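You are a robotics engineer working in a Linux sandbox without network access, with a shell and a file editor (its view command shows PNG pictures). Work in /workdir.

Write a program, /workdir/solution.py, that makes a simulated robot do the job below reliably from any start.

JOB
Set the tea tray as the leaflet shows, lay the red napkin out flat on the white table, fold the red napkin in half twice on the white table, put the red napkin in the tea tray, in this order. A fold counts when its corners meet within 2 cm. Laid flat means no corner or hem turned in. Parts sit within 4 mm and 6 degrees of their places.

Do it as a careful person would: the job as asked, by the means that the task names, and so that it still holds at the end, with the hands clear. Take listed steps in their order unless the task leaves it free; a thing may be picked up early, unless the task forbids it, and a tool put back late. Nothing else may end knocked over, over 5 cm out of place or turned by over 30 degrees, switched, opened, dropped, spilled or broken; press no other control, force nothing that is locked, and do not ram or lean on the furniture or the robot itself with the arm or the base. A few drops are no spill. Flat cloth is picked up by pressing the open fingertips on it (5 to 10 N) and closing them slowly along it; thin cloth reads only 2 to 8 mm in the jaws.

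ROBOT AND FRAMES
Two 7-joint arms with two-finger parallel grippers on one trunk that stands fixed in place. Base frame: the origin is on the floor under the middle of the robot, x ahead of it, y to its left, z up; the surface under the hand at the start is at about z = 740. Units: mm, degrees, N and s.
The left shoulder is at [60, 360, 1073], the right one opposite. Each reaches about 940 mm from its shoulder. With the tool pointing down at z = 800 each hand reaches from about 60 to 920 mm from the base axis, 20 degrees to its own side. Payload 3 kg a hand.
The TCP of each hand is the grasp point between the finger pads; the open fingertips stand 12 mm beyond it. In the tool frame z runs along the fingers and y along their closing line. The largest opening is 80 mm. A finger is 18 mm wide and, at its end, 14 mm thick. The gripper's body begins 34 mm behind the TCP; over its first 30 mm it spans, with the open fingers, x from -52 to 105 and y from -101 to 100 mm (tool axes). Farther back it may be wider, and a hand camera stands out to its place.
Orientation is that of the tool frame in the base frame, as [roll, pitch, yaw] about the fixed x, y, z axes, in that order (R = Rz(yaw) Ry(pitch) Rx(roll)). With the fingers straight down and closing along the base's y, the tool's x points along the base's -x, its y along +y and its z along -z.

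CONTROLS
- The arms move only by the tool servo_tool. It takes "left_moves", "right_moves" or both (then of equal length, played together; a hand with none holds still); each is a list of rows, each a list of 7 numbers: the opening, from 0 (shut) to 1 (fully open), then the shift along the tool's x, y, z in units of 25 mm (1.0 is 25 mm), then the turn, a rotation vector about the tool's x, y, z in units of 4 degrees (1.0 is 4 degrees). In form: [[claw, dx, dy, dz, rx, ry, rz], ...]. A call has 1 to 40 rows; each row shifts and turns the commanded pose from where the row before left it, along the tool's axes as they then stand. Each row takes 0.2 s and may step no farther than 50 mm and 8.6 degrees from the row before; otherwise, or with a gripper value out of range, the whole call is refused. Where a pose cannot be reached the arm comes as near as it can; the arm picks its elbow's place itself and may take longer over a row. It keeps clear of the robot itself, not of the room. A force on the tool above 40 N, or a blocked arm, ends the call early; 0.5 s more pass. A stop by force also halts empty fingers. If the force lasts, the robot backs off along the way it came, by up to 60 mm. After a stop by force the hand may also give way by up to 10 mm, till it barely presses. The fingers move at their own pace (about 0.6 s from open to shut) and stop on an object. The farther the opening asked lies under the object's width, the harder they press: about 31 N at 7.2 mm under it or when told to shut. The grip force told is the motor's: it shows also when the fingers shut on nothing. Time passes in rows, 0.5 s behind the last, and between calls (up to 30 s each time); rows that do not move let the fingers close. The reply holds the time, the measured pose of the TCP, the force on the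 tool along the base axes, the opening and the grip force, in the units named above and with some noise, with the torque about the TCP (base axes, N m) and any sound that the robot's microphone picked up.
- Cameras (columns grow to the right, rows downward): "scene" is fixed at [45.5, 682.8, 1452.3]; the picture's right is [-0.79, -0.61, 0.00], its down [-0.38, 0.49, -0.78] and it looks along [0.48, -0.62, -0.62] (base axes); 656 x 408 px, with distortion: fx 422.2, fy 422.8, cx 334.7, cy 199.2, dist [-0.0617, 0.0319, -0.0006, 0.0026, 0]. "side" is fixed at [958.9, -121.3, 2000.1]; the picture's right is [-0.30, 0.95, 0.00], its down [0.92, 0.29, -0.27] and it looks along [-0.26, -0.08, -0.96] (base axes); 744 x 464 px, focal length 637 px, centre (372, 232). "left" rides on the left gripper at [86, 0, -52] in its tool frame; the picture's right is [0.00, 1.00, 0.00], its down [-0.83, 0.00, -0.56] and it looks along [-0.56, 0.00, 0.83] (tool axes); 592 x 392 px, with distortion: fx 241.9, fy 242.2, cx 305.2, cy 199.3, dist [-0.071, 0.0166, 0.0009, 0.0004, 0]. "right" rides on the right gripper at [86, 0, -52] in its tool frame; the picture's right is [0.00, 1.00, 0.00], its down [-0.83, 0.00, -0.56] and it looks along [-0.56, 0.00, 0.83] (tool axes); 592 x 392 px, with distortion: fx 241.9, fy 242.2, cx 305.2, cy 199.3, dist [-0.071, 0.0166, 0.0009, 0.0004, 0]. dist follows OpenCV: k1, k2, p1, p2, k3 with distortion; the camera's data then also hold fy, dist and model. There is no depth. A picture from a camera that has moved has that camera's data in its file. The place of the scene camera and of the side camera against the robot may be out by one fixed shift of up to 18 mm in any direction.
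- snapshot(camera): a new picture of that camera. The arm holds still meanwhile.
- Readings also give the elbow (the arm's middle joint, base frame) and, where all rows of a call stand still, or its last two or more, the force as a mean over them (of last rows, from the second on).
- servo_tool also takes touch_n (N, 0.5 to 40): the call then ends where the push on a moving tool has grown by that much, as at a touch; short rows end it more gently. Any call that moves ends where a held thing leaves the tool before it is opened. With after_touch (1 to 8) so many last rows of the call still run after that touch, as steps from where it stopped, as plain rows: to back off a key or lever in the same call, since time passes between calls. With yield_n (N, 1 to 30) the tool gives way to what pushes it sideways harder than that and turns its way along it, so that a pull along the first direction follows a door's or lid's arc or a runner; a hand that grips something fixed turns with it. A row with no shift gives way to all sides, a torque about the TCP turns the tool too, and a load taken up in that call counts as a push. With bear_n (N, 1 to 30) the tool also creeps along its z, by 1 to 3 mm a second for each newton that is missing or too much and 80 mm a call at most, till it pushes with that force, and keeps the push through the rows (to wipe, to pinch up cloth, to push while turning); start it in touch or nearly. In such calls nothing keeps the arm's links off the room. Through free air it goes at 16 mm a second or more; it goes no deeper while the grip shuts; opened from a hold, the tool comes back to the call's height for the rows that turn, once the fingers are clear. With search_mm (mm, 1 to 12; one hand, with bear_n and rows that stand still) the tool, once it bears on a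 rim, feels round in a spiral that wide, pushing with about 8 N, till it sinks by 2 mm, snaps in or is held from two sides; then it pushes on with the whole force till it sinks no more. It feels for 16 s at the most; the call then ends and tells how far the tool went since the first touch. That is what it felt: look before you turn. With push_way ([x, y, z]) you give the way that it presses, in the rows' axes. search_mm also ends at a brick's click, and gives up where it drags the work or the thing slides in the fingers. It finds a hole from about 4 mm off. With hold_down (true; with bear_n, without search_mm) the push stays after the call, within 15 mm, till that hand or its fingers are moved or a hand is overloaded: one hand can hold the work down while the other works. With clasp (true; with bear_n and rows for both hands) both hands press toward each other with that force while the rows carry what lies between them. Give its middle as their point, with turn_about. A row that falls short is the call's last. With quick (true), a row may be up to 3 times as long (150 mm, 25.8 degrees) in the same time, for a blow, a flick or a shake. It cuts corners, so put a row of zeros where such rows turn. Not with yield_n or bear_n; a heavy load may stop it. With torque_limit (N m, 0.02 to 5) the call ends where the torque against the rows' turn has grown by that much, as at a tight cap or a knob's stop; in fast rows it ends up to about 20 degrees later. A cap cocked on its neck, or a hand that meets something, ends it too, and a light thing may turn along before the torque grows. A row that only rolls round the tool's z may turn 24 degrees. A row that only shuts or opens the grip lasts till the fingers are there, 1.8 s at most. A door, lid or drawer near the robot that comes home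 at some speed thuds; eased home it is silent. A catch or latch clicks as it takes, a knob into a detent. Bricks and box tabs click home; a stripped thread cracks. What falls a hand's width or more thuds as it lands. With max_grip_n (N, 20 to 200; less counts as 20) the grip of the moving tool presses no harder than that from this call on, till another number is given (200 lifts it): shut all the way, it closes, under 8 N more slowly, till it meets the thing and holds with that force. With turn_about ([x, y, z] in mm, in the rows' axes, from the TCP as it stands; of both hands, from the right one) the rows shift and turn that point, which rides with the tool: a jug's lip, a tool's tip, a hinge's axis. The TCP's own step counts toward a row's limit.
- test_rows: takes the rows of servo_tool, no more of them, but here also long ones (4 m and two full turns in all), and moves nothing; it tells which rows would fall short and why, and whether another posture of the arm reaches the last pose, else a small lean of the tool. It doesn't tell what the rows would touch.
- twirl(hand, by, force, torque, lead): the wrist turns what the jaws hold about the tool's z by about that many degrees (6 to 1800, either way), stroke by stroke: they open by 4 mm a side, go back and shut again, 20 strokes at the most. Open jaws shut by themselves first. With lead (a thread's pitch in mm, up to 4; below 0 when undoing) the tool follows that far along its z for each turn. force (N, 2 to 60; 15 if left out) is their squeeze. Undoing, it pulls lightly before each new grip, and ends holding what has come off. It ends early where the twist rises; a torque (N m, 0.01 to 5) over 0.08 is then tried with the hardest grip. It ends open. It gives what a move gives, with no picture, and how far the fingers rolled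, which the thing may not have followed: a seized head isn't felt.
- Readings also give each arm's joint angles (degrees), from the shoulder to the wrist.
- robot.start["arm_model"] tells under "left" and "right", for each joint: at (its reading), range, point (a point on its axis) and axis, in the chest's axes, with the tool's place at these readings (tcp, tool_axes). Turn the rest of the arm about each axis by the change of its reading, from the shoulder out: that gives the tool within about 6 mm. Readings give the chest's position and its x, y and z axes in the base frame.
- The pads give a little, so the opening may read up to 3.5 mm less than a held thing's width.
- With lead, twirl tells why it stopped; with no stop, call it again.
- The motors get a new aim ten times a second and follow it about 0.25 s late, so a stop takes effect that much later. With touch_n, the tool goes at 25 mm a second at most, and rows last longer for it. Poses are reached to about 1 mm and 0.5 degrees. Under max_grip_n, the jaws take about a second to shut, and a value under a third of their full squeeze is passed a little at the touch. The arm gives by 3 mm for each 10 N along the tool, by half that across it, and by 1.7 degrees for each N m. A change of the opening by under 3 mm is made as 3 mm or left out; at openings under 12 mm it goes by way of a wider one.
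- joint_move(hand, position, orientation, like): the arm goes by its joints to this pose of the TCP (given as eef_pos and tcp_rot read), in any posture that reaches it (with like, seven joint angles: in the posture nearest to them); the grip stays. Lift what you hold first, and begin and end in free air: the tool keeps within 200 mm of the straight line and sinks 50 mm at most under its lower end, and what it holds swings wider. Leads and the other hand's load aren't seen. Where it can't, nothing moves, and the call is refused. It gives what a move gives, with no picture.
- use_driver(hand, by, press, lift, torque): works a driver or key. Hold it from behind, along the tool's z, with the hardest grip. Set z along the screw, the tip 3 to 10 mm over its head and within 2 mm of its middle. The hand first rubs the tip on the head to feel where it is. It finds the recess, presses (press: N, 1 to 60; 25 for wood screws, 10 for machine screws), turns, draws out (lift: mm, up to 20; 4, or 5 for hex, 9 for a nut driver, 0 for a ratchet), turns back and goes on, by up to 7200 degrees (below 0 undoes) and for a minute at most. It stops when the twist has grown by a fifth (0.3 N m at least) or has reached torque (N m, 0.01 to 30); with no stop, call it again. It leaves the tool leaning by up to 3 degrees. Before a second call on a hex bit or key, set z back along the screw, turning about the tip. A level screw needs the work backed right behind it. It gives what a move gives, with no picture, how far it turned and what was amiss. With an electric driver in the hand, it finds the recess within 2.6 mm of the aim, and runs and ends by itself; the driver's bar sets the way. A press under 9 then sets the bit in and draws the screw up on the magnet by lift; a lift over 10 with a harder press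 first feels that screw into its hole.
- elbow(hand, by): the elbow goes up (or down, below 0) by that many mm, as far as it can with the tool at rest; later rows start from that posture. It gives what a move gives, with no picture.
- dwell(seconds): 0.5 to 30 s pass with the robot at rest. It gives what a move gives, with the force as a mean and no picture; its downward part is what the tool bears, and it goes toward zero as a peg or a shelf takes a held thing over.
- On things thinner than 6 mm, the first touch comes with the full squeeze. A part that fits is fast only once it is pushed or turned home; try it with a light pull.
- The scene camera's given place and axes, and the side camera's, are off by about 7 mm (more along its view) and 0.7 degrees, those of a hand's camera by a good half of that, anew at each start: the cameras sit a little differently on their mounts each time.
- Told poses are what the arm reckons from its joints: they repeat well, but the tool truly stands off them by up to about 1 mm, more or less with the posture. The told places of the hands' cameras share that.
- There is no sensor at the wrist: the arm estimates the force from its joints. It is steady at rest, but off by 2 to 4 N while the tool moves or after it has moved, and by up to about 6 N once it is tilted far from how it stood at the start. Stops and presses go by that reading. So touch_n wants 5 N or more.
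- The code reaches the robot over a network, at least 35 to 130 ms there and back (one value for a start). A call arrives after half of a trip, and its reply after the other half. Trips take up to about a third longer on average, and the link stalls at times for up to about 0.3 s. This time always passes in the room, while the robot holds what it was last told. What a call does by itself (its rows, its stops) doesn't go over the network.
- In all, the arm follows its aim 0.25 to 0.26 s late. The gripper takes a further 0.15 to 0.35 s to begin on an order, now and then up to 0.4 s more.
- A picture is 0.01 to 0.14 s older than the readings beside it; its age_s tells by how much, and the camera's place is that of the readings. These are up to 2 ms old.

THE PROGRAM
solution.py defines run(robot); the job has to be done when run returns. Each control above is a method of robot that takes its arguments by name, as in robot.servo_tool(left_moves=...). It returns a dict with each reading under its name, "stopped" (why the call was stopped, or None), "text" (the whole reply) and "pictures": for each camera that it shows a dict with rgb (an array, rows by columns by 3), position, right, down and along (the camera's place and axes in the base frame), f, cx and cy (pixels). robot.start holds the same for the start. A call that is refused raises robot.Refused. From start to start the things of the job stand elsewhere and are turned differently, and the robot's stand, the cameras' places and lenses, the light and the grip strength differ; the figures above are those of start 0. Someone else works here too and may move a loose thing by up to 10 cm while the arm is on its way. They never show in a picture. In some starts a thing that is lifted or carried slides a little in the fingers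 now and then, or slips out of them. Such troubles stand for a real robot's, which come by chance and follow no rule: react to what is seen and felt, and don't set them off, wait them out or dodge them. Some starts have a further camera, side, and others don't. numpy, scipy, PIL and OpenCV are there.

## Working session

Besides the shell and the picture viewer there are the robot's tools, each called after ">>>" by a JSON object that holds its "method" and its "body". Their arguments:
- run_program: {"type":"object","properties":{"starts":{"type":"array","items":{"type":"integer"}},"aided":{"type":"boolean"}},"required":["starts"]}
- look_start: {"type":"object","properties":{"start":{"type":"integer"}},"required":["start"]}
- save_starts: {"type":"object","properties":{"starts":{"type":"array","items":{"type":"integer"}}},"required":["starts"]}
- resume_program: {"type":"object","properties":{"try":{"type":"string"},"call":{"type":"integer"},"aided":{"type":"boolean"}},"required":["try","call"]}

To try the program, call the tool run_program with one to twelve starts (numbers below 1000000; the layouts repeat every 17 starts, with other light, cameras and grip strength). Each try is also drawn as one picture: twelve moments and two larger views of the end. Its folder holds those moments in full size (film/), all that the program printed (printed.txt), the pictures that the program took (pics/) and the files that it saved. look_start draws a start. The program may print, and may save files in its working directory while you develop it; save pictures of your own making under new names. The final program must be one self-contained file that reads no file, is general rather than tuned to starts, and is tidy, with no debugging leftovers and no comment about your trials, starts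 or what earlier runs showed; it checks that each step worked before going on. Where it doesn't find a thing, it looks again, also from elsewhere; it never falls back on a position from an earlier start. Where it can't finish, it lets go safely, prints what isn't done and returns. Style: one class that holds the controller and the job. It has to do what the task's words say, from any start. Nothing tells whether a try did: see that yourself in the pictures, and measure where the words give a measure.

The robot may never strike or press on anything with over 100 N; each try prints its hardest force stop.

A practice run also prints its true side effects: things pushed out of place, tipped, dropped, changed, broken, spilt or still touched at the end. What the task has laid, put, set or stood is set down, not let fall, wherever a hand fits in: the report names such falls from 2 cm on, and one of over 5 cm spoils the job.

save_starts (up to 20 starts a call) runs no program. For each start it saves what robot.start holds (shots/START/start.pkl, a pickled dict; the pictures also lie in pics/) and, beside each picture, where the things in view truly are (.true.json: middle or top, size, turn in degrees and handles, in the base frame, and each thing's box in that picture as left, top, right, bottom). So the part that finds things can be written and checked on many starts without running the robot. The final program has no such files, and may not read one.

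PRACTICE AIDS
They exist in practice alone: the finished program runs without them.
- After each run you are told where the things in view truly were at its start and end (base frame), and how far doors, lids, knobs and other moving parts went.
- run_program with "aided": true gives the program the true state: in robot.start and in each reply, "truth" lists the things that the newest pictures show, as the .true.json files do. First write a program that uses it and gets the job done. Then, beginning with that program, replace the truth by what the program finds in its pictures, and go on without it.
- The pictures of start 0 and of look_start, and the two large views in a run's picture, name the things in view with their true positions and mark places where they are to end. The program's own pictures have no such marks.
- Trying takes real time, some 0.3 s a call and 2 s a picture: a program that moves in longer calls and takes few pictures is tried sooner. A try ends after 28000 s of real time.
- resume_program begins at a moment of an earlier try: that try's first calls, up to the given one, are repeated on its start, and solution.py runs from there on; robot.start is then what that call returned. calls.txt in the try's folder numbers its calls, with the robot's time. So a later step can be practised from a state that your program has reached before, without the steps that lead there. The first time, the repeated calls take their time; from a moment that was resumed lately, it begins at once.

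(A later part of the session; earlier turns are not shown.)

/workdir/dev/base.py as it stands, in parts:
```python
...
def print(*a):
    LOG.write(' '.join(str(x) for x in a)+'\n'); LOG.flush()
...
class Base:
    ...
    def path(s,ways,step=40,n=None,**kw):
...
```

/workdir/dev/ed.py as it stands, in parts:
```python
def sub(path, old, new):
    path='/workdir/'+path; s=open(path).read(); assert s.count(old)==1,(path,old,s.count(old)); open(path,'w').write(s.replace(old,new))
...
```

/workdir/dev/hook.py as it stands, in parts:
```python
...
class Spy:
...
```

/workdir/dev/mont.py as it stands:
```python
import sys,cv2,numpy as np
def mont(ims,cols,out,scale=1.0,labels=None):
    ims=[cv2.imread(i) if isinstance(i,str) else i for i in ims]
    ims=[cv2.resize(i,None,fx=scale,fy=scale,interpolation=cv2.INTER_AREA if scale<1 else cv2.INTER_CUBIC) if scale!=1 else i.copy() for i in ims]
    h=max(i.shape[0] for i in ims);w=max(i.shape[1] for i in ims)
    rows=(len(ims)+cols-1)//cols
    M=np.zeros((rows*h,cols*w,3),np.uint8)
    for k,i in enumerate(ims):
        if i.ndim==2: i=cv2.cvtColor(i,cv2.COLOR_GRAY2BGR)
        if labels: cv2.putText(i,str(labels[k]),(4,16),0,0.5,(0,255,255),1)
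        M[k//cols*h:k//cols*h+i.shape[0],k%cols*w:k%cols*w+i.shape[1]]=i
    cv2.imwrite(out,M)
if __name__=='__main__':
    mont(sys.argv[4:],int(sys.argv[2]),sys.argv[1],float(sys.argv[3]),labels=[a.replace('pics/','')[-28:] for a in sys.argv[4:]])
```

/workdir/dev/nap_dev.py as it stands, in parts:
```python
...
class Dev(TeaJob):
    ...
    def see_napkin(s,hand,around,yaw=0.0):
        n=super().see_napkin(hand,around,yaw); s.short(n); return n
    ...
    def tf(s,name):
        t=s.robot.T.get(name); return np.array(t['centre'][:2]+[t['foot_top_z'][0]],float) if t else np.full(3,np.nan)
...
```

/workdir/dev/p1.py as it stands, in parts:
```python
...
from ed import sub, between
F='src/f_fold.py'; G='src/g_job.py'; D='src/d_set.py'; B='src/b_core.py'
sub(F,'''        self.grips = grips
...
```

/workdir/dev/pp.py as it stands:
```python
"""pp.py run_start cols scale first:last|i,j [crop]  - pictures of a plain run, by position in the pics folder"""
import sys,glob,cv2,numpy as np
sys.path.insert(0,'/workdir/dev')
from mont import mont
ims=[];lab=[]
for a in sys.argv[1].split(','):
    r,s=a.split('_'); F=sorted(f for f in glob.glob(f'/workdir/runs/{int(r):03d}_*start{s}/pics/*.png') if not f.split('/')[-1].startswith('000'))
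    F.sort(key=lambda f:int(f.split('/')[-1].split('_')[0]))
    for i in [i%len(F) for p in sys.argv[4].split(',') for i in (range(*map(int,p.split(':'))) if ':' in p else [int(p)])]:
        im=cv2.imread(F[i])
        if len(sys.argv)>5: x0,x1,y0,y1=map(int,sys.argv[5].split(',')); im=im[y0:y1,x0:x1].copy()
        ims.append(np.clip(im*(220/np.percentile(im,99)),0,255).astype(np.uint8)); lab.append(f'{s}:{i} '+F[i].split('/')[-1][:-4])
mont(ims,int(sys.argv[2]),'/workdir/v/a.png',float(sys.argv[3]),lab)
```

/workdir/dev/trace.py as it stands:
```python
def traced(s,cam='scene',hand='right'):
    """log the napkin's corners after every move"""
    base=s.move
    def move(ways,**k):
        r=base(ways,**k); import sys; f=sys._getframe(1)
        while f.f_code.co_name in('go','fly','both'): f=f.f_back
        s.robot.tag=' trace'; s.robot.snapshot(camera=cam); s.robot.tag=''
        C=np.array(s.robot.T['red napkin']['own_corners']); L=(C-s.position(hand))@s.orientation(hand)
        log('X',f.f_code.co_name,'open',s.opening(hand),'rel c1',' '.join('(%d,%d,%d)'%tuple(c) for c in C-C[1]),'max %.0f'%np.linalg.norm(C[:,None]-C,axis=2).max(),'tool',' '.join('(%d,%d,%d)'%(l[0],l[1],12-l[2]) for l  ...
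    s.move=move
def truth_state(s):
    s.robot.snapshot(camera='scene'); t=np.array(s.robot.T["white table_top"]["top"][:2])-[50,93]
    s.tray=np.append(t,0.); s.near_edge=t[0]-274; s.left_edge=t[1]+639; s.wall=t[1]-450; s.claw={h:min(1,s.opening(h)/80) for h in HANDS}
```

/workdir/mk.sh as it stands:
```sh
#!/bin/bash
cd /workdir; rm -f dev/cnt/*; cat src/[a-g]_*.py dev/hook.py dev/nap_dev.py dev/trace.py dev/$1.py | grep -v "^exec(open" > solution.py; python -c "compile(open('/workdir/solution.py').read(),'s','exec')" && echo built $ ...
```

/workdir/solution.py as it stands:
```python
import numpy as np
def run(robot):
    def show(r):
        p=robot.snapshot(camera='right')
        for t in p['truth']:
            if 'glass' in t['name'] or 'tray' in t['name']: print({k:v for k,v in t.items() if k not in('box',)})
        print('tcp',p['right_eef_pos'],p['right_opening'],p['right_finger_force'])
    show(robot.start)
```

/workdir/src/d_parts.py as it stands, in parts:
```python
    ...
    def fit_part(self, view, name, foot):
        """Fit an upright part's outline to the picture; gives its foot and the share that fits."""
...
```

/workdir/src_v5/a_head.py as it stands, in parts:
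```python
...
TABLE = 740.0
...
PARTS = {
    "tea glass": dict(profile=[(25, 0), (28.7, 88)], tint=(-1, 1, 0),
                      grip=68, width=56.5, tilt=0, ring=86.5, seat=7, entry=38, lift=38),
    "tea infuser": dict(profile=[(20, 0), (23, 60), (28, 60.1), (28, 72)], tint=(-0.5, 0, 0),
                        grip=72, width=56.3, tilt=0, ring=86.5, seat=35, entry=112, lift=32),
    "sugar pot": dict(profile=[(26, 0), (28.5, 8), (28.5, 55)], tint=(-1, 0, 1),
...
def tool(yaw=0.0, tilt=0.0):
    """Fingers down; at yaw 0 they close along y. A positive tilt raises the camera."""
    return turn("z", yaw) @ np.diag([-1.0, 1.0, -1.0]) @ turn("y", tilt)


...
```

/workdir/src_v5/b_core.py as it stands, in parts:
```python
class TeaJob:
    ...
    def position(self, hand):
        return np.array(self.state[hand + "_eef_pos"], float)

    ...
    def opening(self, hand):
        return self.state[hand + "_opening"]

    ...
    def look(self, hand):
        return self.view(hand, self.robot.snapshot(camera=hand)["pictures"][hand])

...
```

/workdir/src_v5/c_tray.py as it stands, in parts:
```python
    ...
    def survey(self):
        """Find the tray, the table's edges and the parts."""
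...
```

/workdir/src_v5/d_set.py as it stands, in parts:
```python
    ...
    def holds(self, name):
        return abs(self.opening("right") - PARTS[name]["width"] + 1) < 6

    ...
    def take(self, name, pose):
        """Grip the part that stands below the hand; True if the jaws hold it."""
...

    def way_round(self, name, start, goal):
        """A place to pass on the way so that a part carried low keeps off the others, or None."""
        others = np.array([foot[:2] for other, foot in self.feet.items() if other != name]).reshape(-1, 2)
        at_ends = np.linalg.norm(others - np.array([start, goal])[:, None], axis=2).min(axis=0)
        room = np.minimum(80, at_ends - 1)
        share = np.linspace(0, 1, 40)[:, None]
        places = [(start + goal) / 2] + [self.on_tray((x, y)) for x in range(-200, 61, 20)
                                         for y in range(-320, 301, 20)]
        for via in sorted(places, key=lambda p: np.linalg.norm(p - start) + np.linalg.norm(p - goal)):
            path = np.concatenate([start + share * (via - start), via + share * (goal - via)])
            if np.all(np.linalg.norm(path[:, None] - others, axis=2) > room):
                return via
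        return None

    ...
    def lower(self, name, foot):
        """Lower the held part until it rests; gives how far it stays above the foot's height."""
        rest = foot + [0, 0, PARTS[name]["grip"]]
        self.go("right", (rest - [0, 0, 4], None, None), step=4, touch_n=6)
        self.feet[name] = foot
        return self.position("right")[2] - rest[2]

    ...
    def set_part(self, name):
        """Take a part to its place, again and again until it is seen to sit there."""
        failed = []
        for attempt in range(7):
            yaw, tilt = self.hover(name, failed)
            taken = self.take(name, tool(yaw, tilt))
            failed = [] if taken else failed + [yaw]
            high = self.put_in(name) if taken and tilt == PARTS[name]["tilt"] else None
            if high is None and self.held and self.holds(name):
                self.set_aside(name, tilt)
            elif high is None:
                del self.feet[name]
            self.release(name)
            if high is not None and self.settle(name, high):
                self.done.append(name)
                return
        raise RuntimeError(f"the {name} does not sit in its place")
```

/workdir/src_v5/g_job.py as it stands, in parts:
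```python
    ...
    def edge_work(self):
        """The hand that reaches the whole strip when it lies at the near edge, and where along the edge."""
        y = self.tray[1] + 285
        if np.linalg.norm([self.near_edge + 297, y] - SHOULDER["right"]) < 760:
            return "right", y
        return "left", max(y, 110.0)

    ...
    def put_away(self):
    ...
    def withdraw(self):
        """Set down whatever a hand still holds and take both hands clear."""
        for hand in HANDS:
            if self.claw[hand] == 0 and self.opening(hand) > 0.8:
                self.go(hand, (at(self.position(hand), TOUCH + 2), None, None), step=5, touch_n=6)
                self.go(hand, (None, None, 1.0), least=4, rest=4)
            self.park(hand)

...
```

>>> {"method": "resume_program", "body": {"try": "118_start513", "call": 22, "aided": true}}

```text
start 513: the program crashed; ended at 40 s after 1 calls; force stops 0; side effects: tea glass is still touched; picture: runs/119_start513/film.png
truly, at the start (base frame, mm): tea glass middle [481.0, -28.0, 784.0], turned -146.0 degrees; tea infuser middle [570.0, -508.0, 776.0], turned 27.0 degrees; sugar pot middle [539.0, -332.0, 768.0], turned 103.0 degrees; sugar pot lid middle [539.0, -120.0, 756.0], turned -78.0 degrees; milk jug middle [511.0, -244.0, 774.0], turned 112.0 degrees; red napkin middle [669.0, 195.0, 744.0], its own corners [[701.0, 156.0, 741.0], [819.0, 341.0, 741.0], [630.0, 172.0, 741.0], [514.0, 59.0, 741.0]], 71% lying open; white table top [775.0, -167.0, 740.0], turned 90.0 degrees; tea tray top [725.0, -212.0, 747.0], turned -90.0 degrees; tea tray middle [725.0, -260.0, 750.0], turned -90.0 degrees; pizza box lid flap middle [658.0, 490.0, 741.0], turned to 0.0 degrees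 (shut 90.0, open 0.0)
truly, at the end (base frame, mm): tea glass middle [481.0, -28.0, 796.0], turned -151.0 degrees; tea infuser middle [570.0, -508.0, 776.0], turned 27.0 degrees; sugar pot middle [539.0, -332.0, 768.0], turned 103.0 degrees; sugar pot lid middle [539.0, -120.0, 756.0], turned -78.0 degrees; milk jug middle [511.0, -244.0, 774.0], turned 112.0 degrees; red napkin middle [669.0, 195.0, 744.0], its own corners [[701.0, 156.0, 741.0], [819.0, 341.0, 741.0], [630.0, 172.0, 741.0], [514.0, 59.0, 741.0]], 71% lying open; white table top [775.0, -167.0, 740.0], turned 90.0 degrees; tea tray top [725.0, -212.0, 747.0], turned -90.0 degrees; tea tray middle [725.0, -260.0, 750.0], turned -90.0 degrees; pizza box right lid wing middle [541.0, 609.0, 741.0], turned to 0.0 degrees (shut 90.0, open 0.0); pizza box right back ear middle [531.0, 740.0, 741.0], turned to 0.0 degrees (shut 90.0, open 0.0); pizza box lid middle [658.0, 612.0, 741.0], turned to 0.0 degrees (shut 90.0, open 0.0); pizza box back wall middle [658.0, 739.0, 741.0], turned to -0.0 degrees (shut 90.0, open 0.0); pizza box lid flap middle [658.0, 490.0, 741.0], turned to 0.0 degrees (shut 90.0, open 0.0)
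truly, parts that move: pizza box lid flap turns from 90 (shut) to 0 (open) degrees: 0 at the start, 0 to 0 on the way, 0 at the end; pizza box right lid wing turns from 90 (shut) to 0 (open) degrees: 0 at the start, 0 to 0 on the way, 0 at the end; pizza box right back ear turns from 90 (shut) to 0 (open) degrees: 0 at the start, 0 to 0 on the way, 0 at the end; pizza box lid turns from 90 (shut) to 0 (open) degrees: 0 at the start, 0 to 0 on the way, 0 at the end; pizza box back wall turns from 90 (shut) to 0 (open) degrees: -0 at the start, -0 to -0 on the way, -0 at the end
{'name': 'tea glass', 'centre': [481.0, -28.0, 796.0], 'size': [58.0, 57.0, 88.0], 'yaw': -151.0, 'tilt': 0, 'foot_top_z': [752.0, 841.0]}
{'name': 'tea tray', 'top': [725.0, -212.0, 747.0], 'size': [256.0, 254.0], 'yaw': -90.0}
{'name': 'tea tray', 'centre': [725.0, -260.0, 750.0], 'size': [370.0, 270.0, 20.0], 'yaw': -90.0, 'tilt': 0, 'foot_top_z': [740.0, 760.0]}
Traceback (most recent call last):
  File "solution.py", line 8, in run
    show(robot.start)
    ~~~~^^^^^^^^^^^^^
  File "solution.py", line 7, in show
    print('tcp',p['right_eef_pos'],p['right_opening'],p['right_finger_force'])
                ~^^^^^^^^^^^^^^^^^
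KeyError: 'right_eef_pos'
```

```bash
cd /workdir && ls runs/118_start517/pics/*.png | wc -l; tail -60 runs/118_start517/calls.txt | tr '\n' ';'; python3 dev/pp.py 118_517,118_515 5 1.0 -8,-7,-3,-5,-4 170,430,60,290
```

```text
57
187 388.6 s test_rows;188 388.7 s test_rows;189 388.7 s test_rows;190 395.1 s servo_tool;191 398.7 s servo_tool;192 400.1 s servo_tool;193 403.4 s servo_tool;194 403.5 s snapshot;195 405.9 s servo_tool;196 408.0 s servo_tool;197 409.8 s servo_tool;198 412.4 s servo_tool;199 413.5 s servo_tool;200 416.9 s servo_tool;201 416.9 s snapshot;202 419.6 s servo_tool;203 421.7 s servo_tool;204 423.1 s servo_tool;205 425.6 s servo_tool;206 425.7 s snapshot;207 428.9 s servo_tool;208 429.7 s servo_tool;209 438.0 s servo_tool;210 439.0 s servo_tool;211 441.9 s servo_tool;212 442.0 s snapshot;213 444.6 s servo_tool;214 445.5 s servo_tool;215 448.1 s servo_tool;216 449.1 s servo_tool;217 451.4 s servo_tool;218 451.5 s snapshot;219 455.3 s servo_tool;220 455.4 s test_rows;221 455.4 s test_rows;222 455.5 s test_rows;223 461.9 s servo_tool;224 465.6 s servo_tool;225 474.2 s servo_tool;226 476.5 s servo_tool;227 483.1 s servo_tool;228 485.2 s servo_tool;229 487.2 s servo_tool;230 489.8 s servo_tool;231 490.9 s servo_tool;232 493.1 s servo_tool;233 493.1 s snapshot;234 495.6 s servo_tool;235 497.7 s servo_tool;236 499.1 s servo_tool;237 501.4 s servo_tool;238 501.5 s snapshot;239 503.7 s servo_tool;240 503.8 s snapshot;241 505.6 s servo_tool;242 505.6 s snapshot;243 507.5 s servo_tool;244 507.5 s snapshot;245 509.1 s servo_tool;246 511.2 s joint_move;
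```

View /workdir/v/a.png

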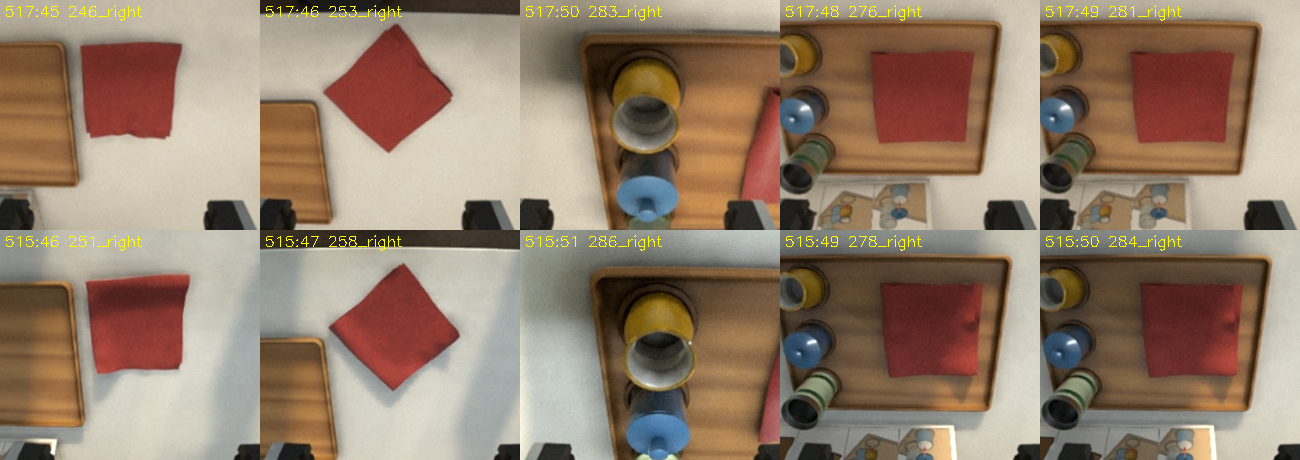

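```bash
cd /workdir && cat dev/st.py | head -40; cat dev/e40.py; cat dev/nap_dev.py | head -50; for r in 096 097 098 099 100 101 102 103 104 105 106; do ls -d runs/${r}_* 2>/dev/null | wc -l | tr '\n' ' '; ls runs/${r}_*/log.txt 2>/dev/null | wc -l; done
```

```text
import sys,glob,re
def f(l): return re.sub(r'.*size \[(\S+), (\S+)\] gap (\d+).*\] ?(\(.*) top (\d+).* max (\d+)',r'\1x\2 g\3 \4 t\5 m\6',re.sub(r'\[ *([\d.]+)\. +([\d.]+)\. *\]',r'[\1, \2]',l.strip())).replace('.0','')
for d in sorted(glob.glob(f'/workdir/runs/{int(sys.argv[1]):03d}_*'),key=lambda d:int(d.split('start')[-1])):
    L=[l for l in open(d+'/log.txt') if re.match(r'(S|N|F2|P|H|T) ',l)]
    print(d.split('start')[-1], [l.strip()[2:40] for l in L if re.search('FAILED|ASIDE|SEARCH|sits.*False|HIGH|RETAKEN|EMPTY|OVER',l)],' '.join(l.strip()[2:].replace('left','L').replace('right','R') for l in L if l[0]=='H'))
    for k,l in enumerate(L):
        N=[x for x in L[:k] if x[0]=='N']
        if l.startswith('S fold1'): print('  f1',l.split()[2],f(N[-1]))
        if l.startswith('S fold2'): print('  f2',l.split()[2],f(N[-1]),'pre',N[-2].split()[-1],[x[3:24] for x in L[:k] if x[0]=='F'][-1])
        if l.startswith('S end'): print('  end',N[-1].split(' yaw')[0][3:],f(N[-1]),'pre',N[-2].split()[-1],'tip',N[-3].split()[-1])
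        if l.startswith('T scooped') and len(sys.argv)>2: print('    ',l.strip()[10:])
def run(robot):
    s=Dev(Spy(robot))
    try:
        for f,tag in((s.set_tray,'set'),(s.lay_out,'flat'),(s.fold_once,'fold1'),(s.fold_twice,'fold2'),(s.put_away,'end'),(s.check_tray,'ok')):
            f(); s.note(tag)
    except RuntimeError as e: log('S FAILED',e)
    s.withdraw()
import json
class Dev(TeaJob):
    def aided(s): return bool(s.robot.T)
    def see_napkin(s,hand,around,yaw=0.0):
        n=super().see_napkin(hand,around,yaw); s.short(n); return n
    def in_reach(s,hand,way):
        r=super().in_reach(hand,way)
        if not r: log('R',s.robot.test_rows(**{hand + "_moves": s.rows(hand, way, [2] * len(way))})['text'][:400].replace('\n',' '))
        return r
    def first_fold(s,n,least):
        s.G=0; super().first_fold(n,least); s.G=1
    def tent(s):
        s.robot.tag=' tent'; s.robot.snapshot(camera='left'); s.robot.snapshot(camera='right'); s.robot.tag=''
    def rel(s,hand,tag):
        s.robot.tag=' '+tag; s.robot.snapshot(camera=hand); s.robot.tag=''
        if s.aided():
            C=np.array(s.robot.T['red napkin']['own_corners']); L=(C-s.position(hand))@s.orientation(hand)
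            log('T',tag,hand,'open',s.opening(hand),'lean %.0f'%np.degrees(np.arcsin(s.orientation(hand)[0,2])),' '.join('(%d,%d,%d)'%(l[0],l[1],12-l[2]) for l in L if np.linalg.norm(l)<130))
    def has_cloth(s,h,least=0.8):
        r=super().has_cloth(h,least); x=''
        if getattr(s,'G',1): s.rel(h,'scooped')
        log('H',h,s.opening(h),x,'' if r else 'EMPTY'); return r
    def short(s,n):
        x=''
        if 'red napkin' in s.robot.T:
            t=s.robot.T['red napkin']; C=np.array(t['own_corners']); x=str(C[1,:2].astype(int))+' '.join('(%d,%d,%d)'%tuple(c) for c in (C-[*C[1,:2],740]))+f" top {t['top_z']} max {np.linalg.norm(C[:,None]-C,axis=2).max():.0f}"
        log('N',f"c{np.round(n['centre']-s.tray[:2])} yaw {n['yaw']} size {n['size'].round()} gap {n['gaps'].max():.0f} |",x)
    def tf(s,name):
        t=s.robot.T.get(name); return np.array(t['centre'][:2]+[t['foot_top_z'][0]],float) if t else np.full(3,np.nan)
    def hover(s,name,f):
        p=super().hover(name,f); log('P hover',name,s.feet[name],'err',s.feet[name]-s.tf(name),p,'clear %.0f'%s.clearance(name,s.feet[name]+[0,0,PARTS[name]['grip']],tool(*p))); return p
    def take(s,name,p):
        r=super().take(name,p)
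        if not r: log('P TAKE FAILED',name)
        return r
    def carry(s,name,*a):
        r=super().carry(name,*a)
        if not r: log('P CARRY FAILED',name)
        return r
    def set_aside(s,name,t): log('P ASIDE',name); return super().set_aside(name,t)
    def second_fold(s,hand,strip,least):
        s.hems=[]; s.goal=np.zeros(2); s.keep(); r=super().second_fold(hand,strip,least); s.keep(); log('F2 drawn %.1f depth %.1f n %d'%(s.hems[0]-s.hems[-1],s.hems[0],0),'goal',s.goal,'ends',s.end_of(strip,-1),s.end_of(strip,1)); return r
    def far_hem(s,*a):
        r=super().far_hem(*a); s.hems.append(r); return r
    def let_down(s,hand,tip,*a):
        s.goal=tip[:2]; return super().let_down(hand,tip,*a)
    def keep(s):
        if s.aided(): log('C',np.array(s.robot.T['red napkin']['own_corners'],int).tolist())
    def search_part(s,name): log('P SEARCH',name); return super().search_part(name)
    def lower(s,name,foot):
12 12
1 1
1 1
8 8
1 1
1 1
1 1
1 1
1 1
1 1
1 1
```

```bash
cd /workdir && python3 dev/st.py 96 | grep -v f1 | cut -c1-200; python3 dev/st.py 99 | grep -v f1 | cut -c1-200
```

```text
221 [] L 1.9 R 2.1 L 2.2 R 3.1
  f2 208 167x164 g10 (-5,-2,2) (0,0,3) (-4,-2,8) (-11,-5,1) t758 m12 pre 12 drawn 9.0 depth 1.5 n
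  end [-11.  63.] 173x166 g10 (1,-4,9) (0,0,10) (1,-8,15) (3,-10,8) t763 m11 pre 11 tip 12
228 ['SEARCH tea infuser'] L 2.1 R 2.1 R 2.6 R 3.1
  f2 218 169x161 g11 (2,0,2) (0,0,2) (-6,-4,10) (-5,-7,1) t762 m12 pre 21 drawn 16.4 depth 1.6 
  end [-7. 65.] 167x171 g8 (1,6,8) (0,0,9) (2,-8,14) (7,-6,7) t765 m15 pre 15 tip 13
229 [] L 2.0 R 2.0 R 2.2 R 3.2
  f2 204 162x170 g12 (-4,3,2) (0,0,2) (-7,-1,8) (-10,-2,1) t762 m10 pre 10 drawn 10.5 depth 0.0 
  end [-9. 64.] 168x169 g7 (-2,-2,9) (0,0,9) (1,-11,15) (1,-10,8) t761 m13 pre 13 tip 10
230 [] L 2.0 R 2.0 L 2.3 R 3.1
  f2 198 166x164 g10 (-5,-2,2) (0,0,3) (-2,-3,5) (-10,-4,1) t762 m11 pre 11 drawn 6.0 depth 1.5 n
  end [-10.  63.] 170x167 g9 (-1,-4,9) (0,0,9) (2,-8,13) (2,-9,8) t762 m9 pre 9 tip 10
231 ['CARRY FAILED tea glass', 'HIGH milk jug 8.3', 'HIGH milk jug 8.2', 'HIGH milk jug 9.0', 'HIGH milk jug 7.8', 'HIGH milk jug 7.8', 'HIGH milk jug 7.8', 'sits milk jug True high 7.8 RETAKEN of'] L
  f2 233 169x162 g10 (5,-4,2) (0,0,2) (-3,-2,7) (-3,-10,1) t757 m10 pre 10 drawn 6.0 depth 1.5 n
  end [-6. 67.] 166x168 g9 (2,5,9) (0,0,9) (1,-6,14) (6,0,8) t761 m12 pre 12 tip 11
232 [] L 1.9 R 1.9 L 10.3 R 3.1
  f2 205 166x162 g9 (-8,4,2) (0,0,2) (-7,-12,10) (-9,-3,1) t767 m18 pre 18 drawn 6.0 depth -6.0 
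  end [-3. 67.] 173x166 g10 (-7,-4,9) (0,0,9) (9,-9,15) (-1,-7,8) t768 m18 pre 18 tip 21
233 ['TAKE FAILED sugar pot lid', 'ASIDE sugar pot lid', 'HIGH milk jug 5.3', 'HIGH milk jug 6.4', 'HIGH milk jug 6.2'] L 2.1 R 2.1 R 2.3 R 3.2
  f2 229 166x162 g10 (-5,1,2) (0,0,2) (-3,0,4) (-10,-4,1) t758 m11 pre 11 drawn 7.5 depth 1.5 n
  end [-10.  66.] 166x169 g7 (0,-2,9) (0,0,9) (2,-5,11) (3,-6,8) t763 m7 pre 7 tip 11
238 [] L 2.0 R 2.0 L 2.2 R 3.2
  f2 206 162x168 g13 (-1,1,2) (0,0,2) (-2,-1,5) (-7,-4,1) t760 m8 pre 8 drawn 10.4 depth -1.6
  end [-9. 63.] 172x166 g9 (1,2,9) (0,0,9) (0,-7,12) (6,-7,8) t763 m10 pre 10 tip 8
242 ['ASIDE milk jug'] L 2.2 R 2.2 R 2.2 R 3.3
  f2 218 167x164 g10 (0,-2,2) (0,0,3) (-3,-2,5) (-8,-7,1) t758 m11 pre 11 drawn 6.0 depth 1.5 n
  end [-12.  60.] 166x168 g6 (1,1,9) (0,0,10) (1,-6,13) (3,-4,8) t759 m8 pre 8 tip 10
245 ['right 2.3  EMPTY', 'FAILED the napkin does not lie folded '] L 2.0 R 2.0 R 2.3 R 2.3  EMPTY R 2.9
  f2 232 177x165 g14 (-14,-2,1) (0,0,1) (-75,-22,21) (-23,-9,1) t767 m81 pre 81 drawn 15.0 depth 1.5 
247 [] L 2.0 R 2.0 L 2.3 R 3.2
  f2 211 165x162 g8 (4,4,2) (0,0,3) (-4,-2,4) (-3,-1,1) t761 m10 pre 10 drawn 13.5 depth 3.0 
  end [-6. 61.] 169x165 g6 (-5,5,8) (0,0,10) (3,-5,11) (1,-1,8) t761 m13 pre 15 tip 12
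262 ['FAILED the napkin does not lie folded '] L 2.0 R 2.0 R 2.4 R 2.8
  f2 214 172x164 g12 (-12,-4,1) (0,0,1) (-4,-6,11) (-21,-9,1) t765 m23 pre 23 drawn 18.0 depth 1.5 
245 ['CARRY FAILED tea infuser', 'SEARCH tea infuser', 'SEARCH tea infuser', 'SEARCH tea infuser', 'FAILED the tea infuser cannot be found'] 
262 [] L 2.0 R 2.0 R 2.2 R 3.2
  f2 214 165x166 g10 (-4,2,2) (0,0,2) (-10,-3,10) (-11,-4,1) t761 m13 pre 20 drawn 10.5 depth 1.6 
  end [-8. 61.] 167x169 g6 (1,1,9) (0,0,9) (3,-11,17) (7,-9,8) t760 m15 pre 15 tip 13
279 ['HIGH sugar pot lid 7.7', 'HIGH sugar pot lid 7.2', 'HIGH sugar pot lid 7.3', 'HIGH sugar pot lid 7.2', 'HIGH sugar pot lid 7.0', 'HIGH sugar pot lid 6.9', 'sits sugar pot lid True high 6.9 RETAK
296 ['sits milk jug True high 0.0 RETAKEN of'] L 2.1 R 2.1 R 2.1 R 3.1
  f2 215 163x169 g14 (-2,2,2) (0,0,2) (-7,2,6) (-7,-4,1) t763 m8 pre 8 drawn 10.5 depth 0.0 
  end [-7. 62.] 166x167 g6 (-1,-1,8) (0,0,9) (-1,-10,12) (4,-8,8) t760 m10 pre 11 tip 9
313 [] L 2.1 R 2.1 R 2.1 R 3.1
  f2 219 162x169 g12 (-3,3,2) (0,0,2) (-8,-1,6) (-10,-3,1) t760 m10 pre 10 drawn 12.0 depth 0.0 
  end [-4. 64.] 169x165 g9 (-4,1,8) (0,0,9) (0,-9,14) (1,-5,8) t767 m12 pre 12 tip 11
330 ["FAILED the napkin's hems are out of re"] 
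347 [] L 2.0 R 2.0 R 2.2 R 3.2
  f2 214 167x161 g9 (2,-2,2) (0,0,2) (-4,-2,6) (-4,-6,1) t756 m7 pre 7 drawn 7.3 depth 1.3 n
  end [-8. 61.] 169x166 g9 (1,4,8) (0,0,9) (1,-6,13) (5,-3,8) t765 m11 pre 11 tip 10
364 ["FAILED the napkin's hems are out of re"] 
```

```bash
cd /workdir && sed -n 50,100p dev/nap_dev.py; cat > dev/e55.py <<'E'
def run(robot):
    s=Dev(Spy(robot)); truth_state(s)
    hand,y=s.edge_work()
    s.napkin=s.see_napkin(hand,np.array(s.robot.T['red napkin']['centre'][:2],float))
    traced(s)
    s.pat(hand, s.napkin, s.napkin["corners"][2:3], TABLE + 5)
    s.napkin = s.see_napkin(hand, s.napkin["centre"])
    s.put_away()
    print(''.join(l for l in open('log.txt') if l[0] in 'XN'))
E
./mk.sh e55
```

```text
    def lower(s,name,foot):
        r=super().lower(name,foot)
        if r>4.5: log('P HIGH',name,'%.1f'%r)
        return r
    def settle(s,name,high):
        n=s.robot.n; r=super().settle(name,high); t=s.robot.T.get('tea tray')
        log('P sits',name,r,'high %.1f'%high,'RETAKEN'*(s.robot.n>n+1),'off',s.off_ring.get(PARTS[name]['ring']),*(('true',s.tf(name)-[t['centre'][0]+PARTS[name]['ring'],t['centre'][1]-129,740+PARTS[name]['seat']],s.robot.T[name]['tilt']) if t and name in s.robot.T else ())); return r
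    def note(s,tag):
        t=s.robot.T.get('tea tray')
        log('S',tag,s.robot.n,'tray',s.tray,t and t['centre'],'edges',np.array([s.near_edge or np.nan,s.left_edge or np.nan,s.wall])-s.tray[[0,1,1]],'mount',s.mount['right'],s.mount['left'])
        pickle.dump({k:v for k,v in s.__dict__.items() if k not in('robot','state')},open(f'state_{s.robot.n}.pk','wb'))
    def restore(s,*paths):
        s.robot.snapshot(camera='scene'); t=np.array(s.robot.T["white table_top"]["top"][:2])-[50,93]
        D=min((pickle.load(open('/workdir/runs/'+p+'.pk','rb')) for p in paths),key=lambda d:np.linalg.norm(d['tray'][:2]-t))
        s.__dict__.update(D); s.claw={h:min(1,s.opening(h)/80) for h in HANDS}
    def auto(s,run,tag):
        import glob
        s.robot.snapshot(camera='scene'); here=np.array([s.position(h) for h in HANDS]); best=None
        t=np.array(s.robot.T["white table_top"]["top"][:2])-[50,93]; clock=s.robot.start['clock']
        for d in glob.glob(f'/workdir/runs/{run:03d}_*'):
            for l in open(d+'/log.txt'):
                if l.startswith('S '+tag):
                    k=int(l.split(' tray')[0].split()[-1]); D=pickle.load(open(f'{d}/state_{k}.pk','rb'))
                    e=np.linalg.norm(D['tray'][:2]-t)+abs(json.load(open(glob.glob(d+'/pics/*scene.json')[0]))['f']-s.fx())*100
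                    if best is None or e<best[0]: best=(e,D,d)
        s.__dict__.update(best[1]); s.claw={h:min(1,s.opening(h)/80) for h in HANDS}; log('S restored',best[2][-8:],best[0])
    def fx(s): return s.robot.pics[0][2]['pictures']['scene']['f']
    def now(s,tag,cam='scene'):
        s.robot.snapshot(camera=cam); t=s.robot.T['red napkin']; C=np.array(t['own_corners']); log('C',tag,C.astype(int).tolist(),t['top_z'],'max %.0f'%np.linalg.norm(C[:,None]-C,axis=2).max()); return C
def counter():
    import os
    for i in range(1000):
        try: os.close(os.open(f'/workdir/dev/cnt/{i}',os.O_CREAT|os.O_EXCL)); return i
        except FileExistsError: pass
built e55
```

>>> {"method": "resume_program", "body": {"try": "118_start517", "call": 201, "aided": true}}

```text
start 517: the program ran to its end; ended at 514 s after 82 calls; force stops 0; side effects: none; picture: runs/120_start517/film.png
truly, at the start (base frame, mm): tea glass middle [322.0, 116.0, 784.0], turned -125.0 degrees; tea infuser middle [422.0, -413.0, 776.0], turned 170.0 degrees; sugar pot middle [342.0, -216.0, 768.0], turned 89.0 degrees; sugar pot lid middle [290.0, 19.0, 756.0], turned -133.0 degrees; milk jug middle [325.0, -80.0, 774.0], turned 97.0 degrees; red napkin middle [442.0, 328.0, 744.0], its own corners [[479.0, 292.0, 741.0], [579.0, 487.0, 741.0], [405.0, 302.0, 741.0], [301.0, 179.0, 741.0]], 70% lying open; white table top [575.0, -17.0, 740.0], turned 90.0 degrees; tea tray top [525.0, -62.0, 747.0], turned -90.0 degrees; leaflet middle [782.0, -232.0, 873.0], turned -88.0 degrees; tea tray middle [525.0, -110.0, 750.0], turned -90.0 degrees; pizza box lid flap middle [458.0, 640.0, 741.0], turned to 0.0 degrees (shut 90.0, open 0.0)
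truly, at the end (base frame, mm): tea glass middle [611.0, -238.0, 791.0], turned -125.0 degrees; tea infuser middle [611.0, -238.0, 811.0], turned 170.0 degrees; sugar pot middle [526.0, -238.0, 775.0], turned 0.0 degrees; sugar pot lid middle [525.0, -238.0, 811.0], turned -88.0 degrees; milk jug middle [438.0, -239.0, 781.0], turned 97.0 degrees; red napkin middle [513.0, -43.0, 750.0], its own corners [[448.0, 44.0, 749.0], [449.0, 44.0, 750.0], [445.0, 25.0, 751.0], [452.0, 36.0, 748.0]], 27% lying open; white table top [575.0, -17.0, 740.0], turned 90.0 degrees; tea tray top [525.0, -62.0, 747.0], turned -90.0 degrees; pizza box lid flap middle [458.0, 640.0, 741.0], turned to 0.0 degrees (shut 90.0, open 0.0); tea tray middle [525.0, -110.0, 750.0], turned -90.0 degrees; pizza box right lid wing middle [340.0, 759.0, 741.0], turned to 0.0 degrees (shut 90.0, open 0.0); pizza box lid middle [458.0, 763.0, 741.0], turned to 0.0 degrees (shut 90.0, open 0.0); pizza box left lid wing middle [575.0, 759.0, 741.0], turned to 0.0 degrees (shut 90.0, open 0.0); leaflet middle [782.0, -232.0, 873.0], turned -88.0 degrees
truly, parts that move: pizza box lid flap turns from 90 (shut) to 0 (open) degrees: 0 at the start, 0 to 0 on the way, 0 at the end; pizza box right lid wing turns from 90 (shut) to 0 (open) degrees: 0 at the start, 0 to 0 on the way, 0 at the end; pizza box lid turns from 90 (shut) to 0 (open) degrees: 0 at the start, 0 to 0 on the way, 0 at the end; pizza box left lid wing turns from 90 (shut) to 0 (open) degrees: 0 at the start, 0 to 0 on the way, 0 at the end; pizza box back wall turns from 90 (shut) to 0 (open) degrees: -0 at the start, -0 to -0 on the way, -0 at the end; pizza box left back ear turns from 90 (shut) to 0 (open) degrees: 0 at the start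, 0 to 0 on the way, 0 at the end
1) (95,11,-5)
X slide open 63.9 rel c1 (0,-3,-1) (0,0,0) (9,-18,1) (9,-4,-2) max 20 tool (105,11,-1) (105,14,0) (96,-3,0) (96,10,-2)
X slide open 63.9 rel c1 (1,-3,-1) (0,0,0) (10,-18,1) (10,-4,-2) max 21 tool (105,12,-47) (106,15,-46) (96,-2,-45) (96,11,-48)
X see_napkin open 77.5 rel c1 (1,-3,-1) (0,0,0) (10,-18,1) (10,-4,-2) max 21 tool (22,11,-331) (23,14,-330) (14,-3,-328) (13,10,-331)
N c[-197.  286.] yaw -44.5 size [167. 159.] gap 9 | [222 190](1,-3,1) (0,0,2) (10,-18,3) (10,-4,0) top 762.0 max 21
X scoop open 77.5 rel c1 (1,-3,-1) (0,0,0) (10,-18,1) (10,-4,-2) max 21 tool (-10,34,-46) (-13,35,-45) (4,25,-46) (-9,26,-49)
X scoop open 77.5 rel c1 (0,-3,-3) (0,0,0) (3,-19,-8) (5,-4,-11) max 21 tool (-10,36,29) (-13,35,31) (5,36,23) (-9,36,19)
X scoop open 3.1 rel c1 (1,-2,-5) (0,0,0) (3,-20,-6) (6,-5,-14) max 21 tool (-13,0,29) (-15,-1,34) (4,-1,27) (-10,0,19)
X carry_to_tray open 3.1 rel c1 (-3,-1,-4) (0,0,0) (-15,-13,-6) (-4,-1,-14) max 21 tool (-11,0,30) (-14,-1,34) (5,0,28) (-10,0,20)
X carry_to_tray open 3.1 rel c1 (-3,-2,-5) (0,0,0) (-14,-15,-7) (-2,-3,-15) max 22 tool (-11,0,30) (-14,-2,34) (5,-1,27) (-11,0,20)
X let_down open 3.1 rel c1 (-2,-2,-4) (0,0,0) (-13,-15,-6) (0,-5,-14) max 21 tool (-11,0,30) (-14,-1,34) (5,0,28) (-11,0,19)
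X let_down open 16.2 rel c1 (-1,-1,-3) (0,0,0) (-12,-14,-7) (-3,-5,-15) max 20 tool (-15,3,31) (-16,2,34) (1,3,27) (-10,5,19)
X let_down open 56.1 rel c1 (-1,0,-1) (0,0,0) (-5,-19,2) (3,-8,-2) max 20 tool (-15,21,-11) (-16,20,-10) (0,10,-10) (-12,13,-13)
X let_down open 56.1 rel c1 (-1,0,-1) (0,0,0) (-5,-19,2) (3,-8,-2) max 20 tool (-16,18,-83) (-16,17,-82) (0,8,-80) (-13,10,-84)
X see_napkin open 80.1 rel c1 (-1,0,-1) (0,0,0) (-5,-19,2) (3,-8,-2) max 20 tool (-25,105,-313) (-26,105,-312) (-21,86,-311) (-29,97,-314)
N c[-12.  55.] yaw -7.0 size [160. 167.] gap 6 | [449  44](-1,0,9) (0,0,10) (-5,-19,12) (3,-8,8) top 767.0 max 20
X pat open 0.0 rel c1 (-1,0,-1) (0,0,0) (-5,-19,2) (3,-8,-2) max 20 tool (5,18,-42) (4,18,-41) (9,0,-39) (1,10,-43)
X pat open 0.0 rel c1 (-1,0,-1) (0,0,0) (-4,-19,0) (3,-8,-2) max 19 tool (4,18,-2) (3,18,-1) (7,0,-1) (0,10,-3)
X pat open 0.0 rel c1 (-1,0,-1) (0,0,0) (-4,-19,1) (3,-8,-2) max 19 tool (4,18,-42) (3,18,-41) (7,0,-40) (0,10,-43)
X see_napkin open 79.7 rel c1 (-1,0,-1) (0,0,0) (-4,-19,1) (3,-8,-2) max 19 tool (-24,106,-314) (-25,106,-313) (-21,87,-313) (-29,98,-314)
N c[-12.  55.] yaw -7.5 size [160. 166.] gap 6 | [449  44](-1,0,9) (0,0,10) (-4,-19,11) (3,-8,8) top 767.0 max 19
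```

```bash
cd /workdir && grep -E '^(X|N)' runs/120_start517/log.txt | head -12 | cut -c1-160; python3 dev/pp.py 118_517 5 1.0 35:45 150,450,20,300
```

```text
N c[-56. 278.] yaw -1.5 size [163. 158.] gap 9 | [561 241](-5,9,2) (0,0,2) (-20,11,4) (-12,3,1) top 762.0 max 23
X pat open 0.0 rel c1 (-5,9,0) (0,0,0) (-20,11,2) (-12,3,-1) max 23 tool (-17,21,-43) (-22,12,-43) (-2,23,-41) (-10,15,-44)
X pat open 0.0 rel c1 (-5,7,0) (0,0,0) (-19,9,1) (-12,1,-1) max 21 tool (-16,21,-3) (-21,14,-3) (-2,23,-2) (-9,15,-4)
X pat open 0.0 rel c1 (-5,7,0) (0,0,0) (-20,9,2) (-12,1,-1) max 22 tool (-16,21,-43) (-21,14,-43) (-1,23,-41) (-9,15,-44)
X see_napkin open 79.7 rel c1 (-5,7,0) (0,0,0) (-20,9,2) (-12,1,-1) max 22 tool (-169,83,-296) (-174,76,-296) (-153,85,-297) (-162,77,-299)
N c[-55. 278.] yaw -0.5 size [162. 160.] gap 9 | [561 243](-5,7,2) (0,0,2) (-20,9,4) (-12,1,1) top 761.0 max 22
X slide open 63.2 rel c1 (-5,7,0) (0,0,0) (-20,9,2) (-12,1,-1) max 22 tool (41,109,-24) (33,111,-24) (49,96,-22) (38,101,-25)
X slide open 63.2 rel c1 (-3,3,0) (0,0,0) (-19,7,1) (-10,-4,-1) max 20 tool (43,111,-2) (39,113,-2) (53,98,-1) (39,102,-3)
X slide open 63.2 rel c1 (0,-3,0) (0,0,0) (9,-18,2) (9,-4,-1) max 20 tool (41,112,0) (38,113,0) (51,98,1) (38,103,-1)
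X slide open 63.2 rel c1 (0,-3,0) (0,0,0) (9,-18,1) (9,-4,-1) max 20 tool (41,112,-47) (38,113,-47) (51,98,-46) (38,103,-48)
X see_napkin open 78.4 rel c1 (0,-3,0) (0,0,0) (9,-18,1) (9,-4,-1) max 20 tool (33,4,-332) (33,7,-332) (24,-10,-329) (24,3,-331)
N c[-161.  299.] yaw 42.5 size [157. 164.] gap 6 | [257 208](0,-3,2) (0,0,2) (9,-18,3) (9,-4,1) top 762.0 max 20
```

View /workdir/v/a.png

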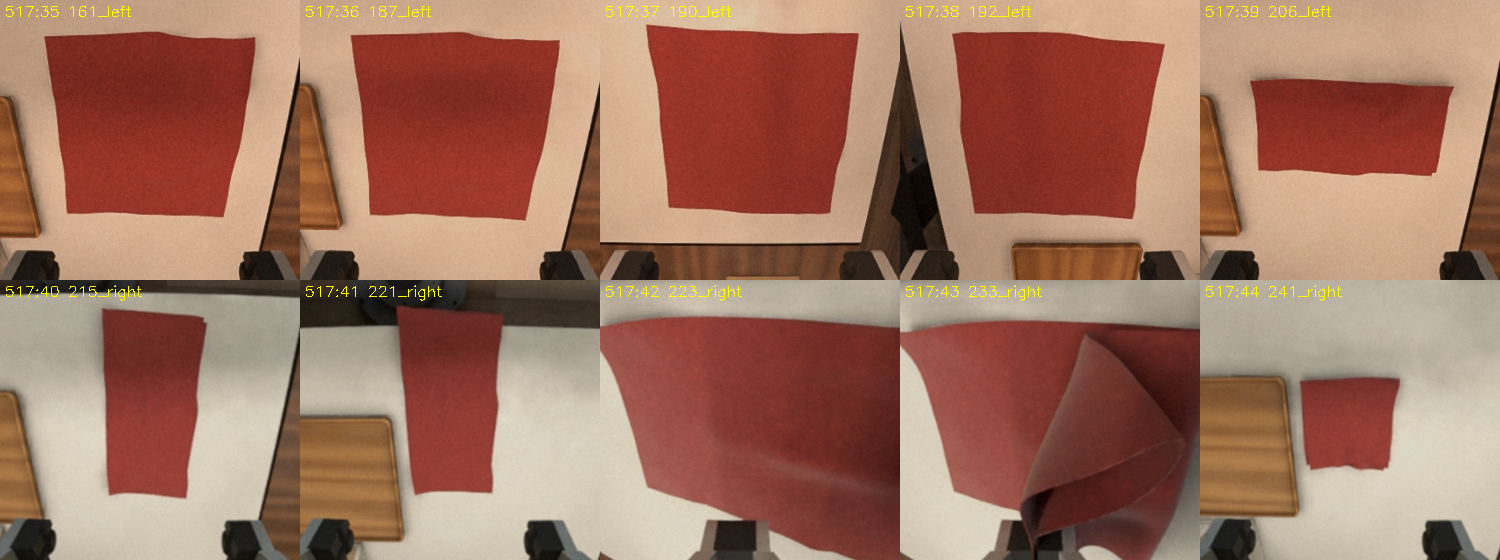

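```bash
cd /workdir && for r in 96 99; do python3 dev/st.py $r | grep -E "^[0-9]|f1|f2" | cut -c1-100; done | paste - - - | sed -E 's/\[.*\]//' | cut -c1-230 | head -14; ls runs/*/log.txt | cut -d/ -f2 | cut -d_ -f1 | uniq -c | awk '$1>3{printf "%s:%s ",$2,$1}'
```

```text
221  L 1.9 R 2.1 L 2.2 R 3.1	  f1 174 160x324 g9 (-5,-311,2) (0,0,2) (-4,9,1) (-8,-305,1) t754 m320	  f2 208 167x164 g10 (-5,-2,2) (0,0,3) (-4,-2,8) (-11,-5,1) t758 m12 pre 12 drawn 9.0 depth 1.5 n
228  L 2.1 R 2.1 R 2.6 R 3.1	  f1 178 162x321 g11 (-22,-312,2) (0,0,2) (-6,7,1) (-29,-305,1) t754 m319	  f2 218 169x161 g11 (2,0,2) (0,0,2) (-6,-4,10) (-5,-7,1) t762 m12 pre 21 drawn 16.4 depth 1.6 
229  L 2.0 R 2.0 R 2.2 R 3.2	  f1 168 164x320 g10 (8,-313,2) (0,0,2) (-5,10,1) (2,-305,1) t754 m323	  f2 204 162x170 g12 (-4,3,2) (0,0,2) (-7,-1,8) (-10,-2,1) t762 m10 pre 10 drawn 10.5 depth 0.0 
230  L 2.0 R 2.0 L 2.3 R 3.1	  f1 164 161x323 g9 (-19,-309,2) (0,0,2) (-6,9,1) (-22,-305,1) t755 m318	  f2 198 166x164 g10 (-5,-2,2) (0,0,3) (-2,-3,5) (-10,-4,1) t762 m11 pre 11 drawn 6.0 depth 1.5 n
231 ['CARRY FAILED tea glass', 'HIGH milk jug 8.3', 'HIGH milk jug 8.2', 'HIGH milk jug 9.0', 'HIGH 	  f1 199 161x323 g8 (-5,-314,2) (0,0,2) (-5,9,1) (-11,-307,1) t755 m323	  f2 233 169x162 g10 (5,-4,2) (0,0,2) (-3,-2,7) (-3,-10,1
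232  L 1.9 R 1.9 L 10.3 R 3.1	  f1 171 159x320 g9 (3,-310,3) (0,0,2) (-6,8,1) (-4,-306,2) t755 m318	  f2 205 166x162 g9 (-8,4,2) (0,0,2) (-7,-12,10) (-9,-3,1) t767 m18 pre 18 drawn 6.0 depth -6.0 
233 ['TAKE FAILED sugar pot lid', 'ASIDE sugar pot lid', 'HIGH milk jug 5.3', 'HIGH milk jug 6.4', '	  f1 193 160x321 g9 (-1,-311,2) (0,0,2) (-5,12,1) (-6,-306,1) t755 m323	  f2 229 166x162 g10 (-5,1,2) (0,0,2) (-3,0,4) (-10,-4,1)
238  L 2.0 R 2.0 L 2.2 R 3.2	  f1 172 160x325 g9 (-21,-313,2) (0,0,2) (-4,11,1) (-26,-306,1) t754 m324	  f2 206 162x168 g13 (-1,1,2) (0,0,2) (-2,-1,5) (-7,-4,1) t760 m8 pre 8 drawn 10.4 depth -1.6
242  L 2.2 R 2.2 R 2.2 R 3.3	  f1 182 159x322 g9 (-23,-312,2) (0,0,2) (-5,9,1) (-28,-305,1) t754 m322	  f2 218 167x164 g10 (0,-2,2) (0,0,3) (-3,-2,5) (-8,-7,1) t758 m11 pre 11 drawn 6.0 depth 1.5 n
245  L 2.0 R 2.0 R 2.3 R 2.3  EMPTY R 	  f1 187 159x323 g10 (-16,-314,2) (0,0,2) (-6,8,1) (-23,-303,1) t756 m322	  f2 232 177x165 g14 (-14,-2,1) (0,0,1) (-75,-22,21) (-23,-9,1) t767 m81 pre 81 drawn 15.0 depth 1.5
247  L 2.0 R 2.0 L 2.3 R 3.2	  f1 171 161x325 g10 (-16,-314,1) (0,0,2) (-5,10,1) (-20,-304,1) t755 m324	  f2 211 165x162 g8 (4,4,2) (0,0,3) (-4,-2,4) (-3,-1,1) t761 m10 pre 10 drawn 13.5 depth 3.0 
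262  L 2.0 R 2.0 R 2.4 R 2.8	  f1 169 159x322 g10 (-15,-313,1) (0,0,2) (-6,9,1) (-21,-303,1) t755 m322	  f2 214 172x164 g12 (-12,-4,1) (0,0,1) (-4,-6,11) (-21,-9,1) t765 m23 pre 23 drawn 18.0 depth 1.5 
245  L 2.0 R 2.0 R 2.2 R 3.2	  f1 172 160x323 g10 (-9,-313,4) (0,0,2) (-5,10,1) (-15,-305,1) t756 m323
  f2 214 165x166 g10 (-4,2,2) (0,0,2) (-10,-3,10) (-11,-4,1) t761 m13 pre 20 drawn 10.5 depth 1.6 	279  L 2.1 R 2.1 R 2.1 R 3.1
005:9 006:8 007:9 008:6 010:6 022:12 050:12 059:6 061:8 062:12 063:4 069:12 072:12 073:12 074:8 076:12 094:12 096:12 099:8 115:6 116:6 117:4 
```

```bash
cd /workdir && python3 - <<'E'
import sys; sys.path.insert(0,'dev')
from ed import *
sub('src/a_head.py','ring=86.5, seat=7, entry=38, lift=38),\n    "tea infuser"','ring=86.5, seat=7, entry=48, lift=48),\n    "tea infuser"')
sub('src/d_set.py','''    def way_round(self''','''    def lift(self, name):
        """Lift the held part; True if it hangs as it was taken. One that has slid is set down again."""
        foot = self.feet[name]
        rise = np.array([0, 0, TABLE + PARTS[name]["lift"] - foot[2]])
        self.go("right", (self.position("right") + rise, None, None), step=12)
        if self.holds(name):
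            seen, share = self.fit_part(self.look("right"), name, foot + rise)
            if (share > 0.3 and np.linalg.norm(seen - foot - rise) < 3) or self.lower(name, foot) < 7:
                return True
        self.held = None
        return False

    def way_round(self''')
sub('src/d_set.py','''            taken = self.take(name, tool(yaw, tilt))
''','''            taken = self.take(name, tool(yaw, tilt)) and self.lift(name)
''')
E
cat > dev/e56.py <<'E'
class D2(Dev):
    def lift(s,name):
        base=s.fit_part; foot=s.feet[name].copy()
        def fp(view,n,f):
            r=base(view,n,f); print('  lift',n,'share %.2f'%r[1],'off',(r[0]-f).round(1),'true',(s.tf(n)-f).round(1),s.robot.T[n]['tilt'],'open',s.opening('right')); return r
        s.fit_part=fp; r=super().lift(name); del s.fit_part
        if not r: print('  => NOT OK')
        return r
def run(robot):
    s=D2(Spy(robot))
    try:
        if robot.start['clock']>0:
            truth_state(s); s.feet={n:s.tf(n) for n in PARTS}; s.look('right')
        else: s.survey()
        for n in PARTS: s.set_part(n)
    except RuntimeError as e: print('FAIL',e)
    s.withdraw()
    print(''.join(l for l in open('log.txt') if l[0] in 'P' and 'hover' not in l and ('sits' not in l or 'False' in l or 'RETAKEN' in l)))
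E
./mk.sh e56; grep -c "self.lift(name)" solution.py; grep -n "lift=48" solution.py
```

```text
built e56
1
33:                      grip=68, width=56.5, tilt=0, ring=86.5, seat=7, entry=48, lift=48),
```

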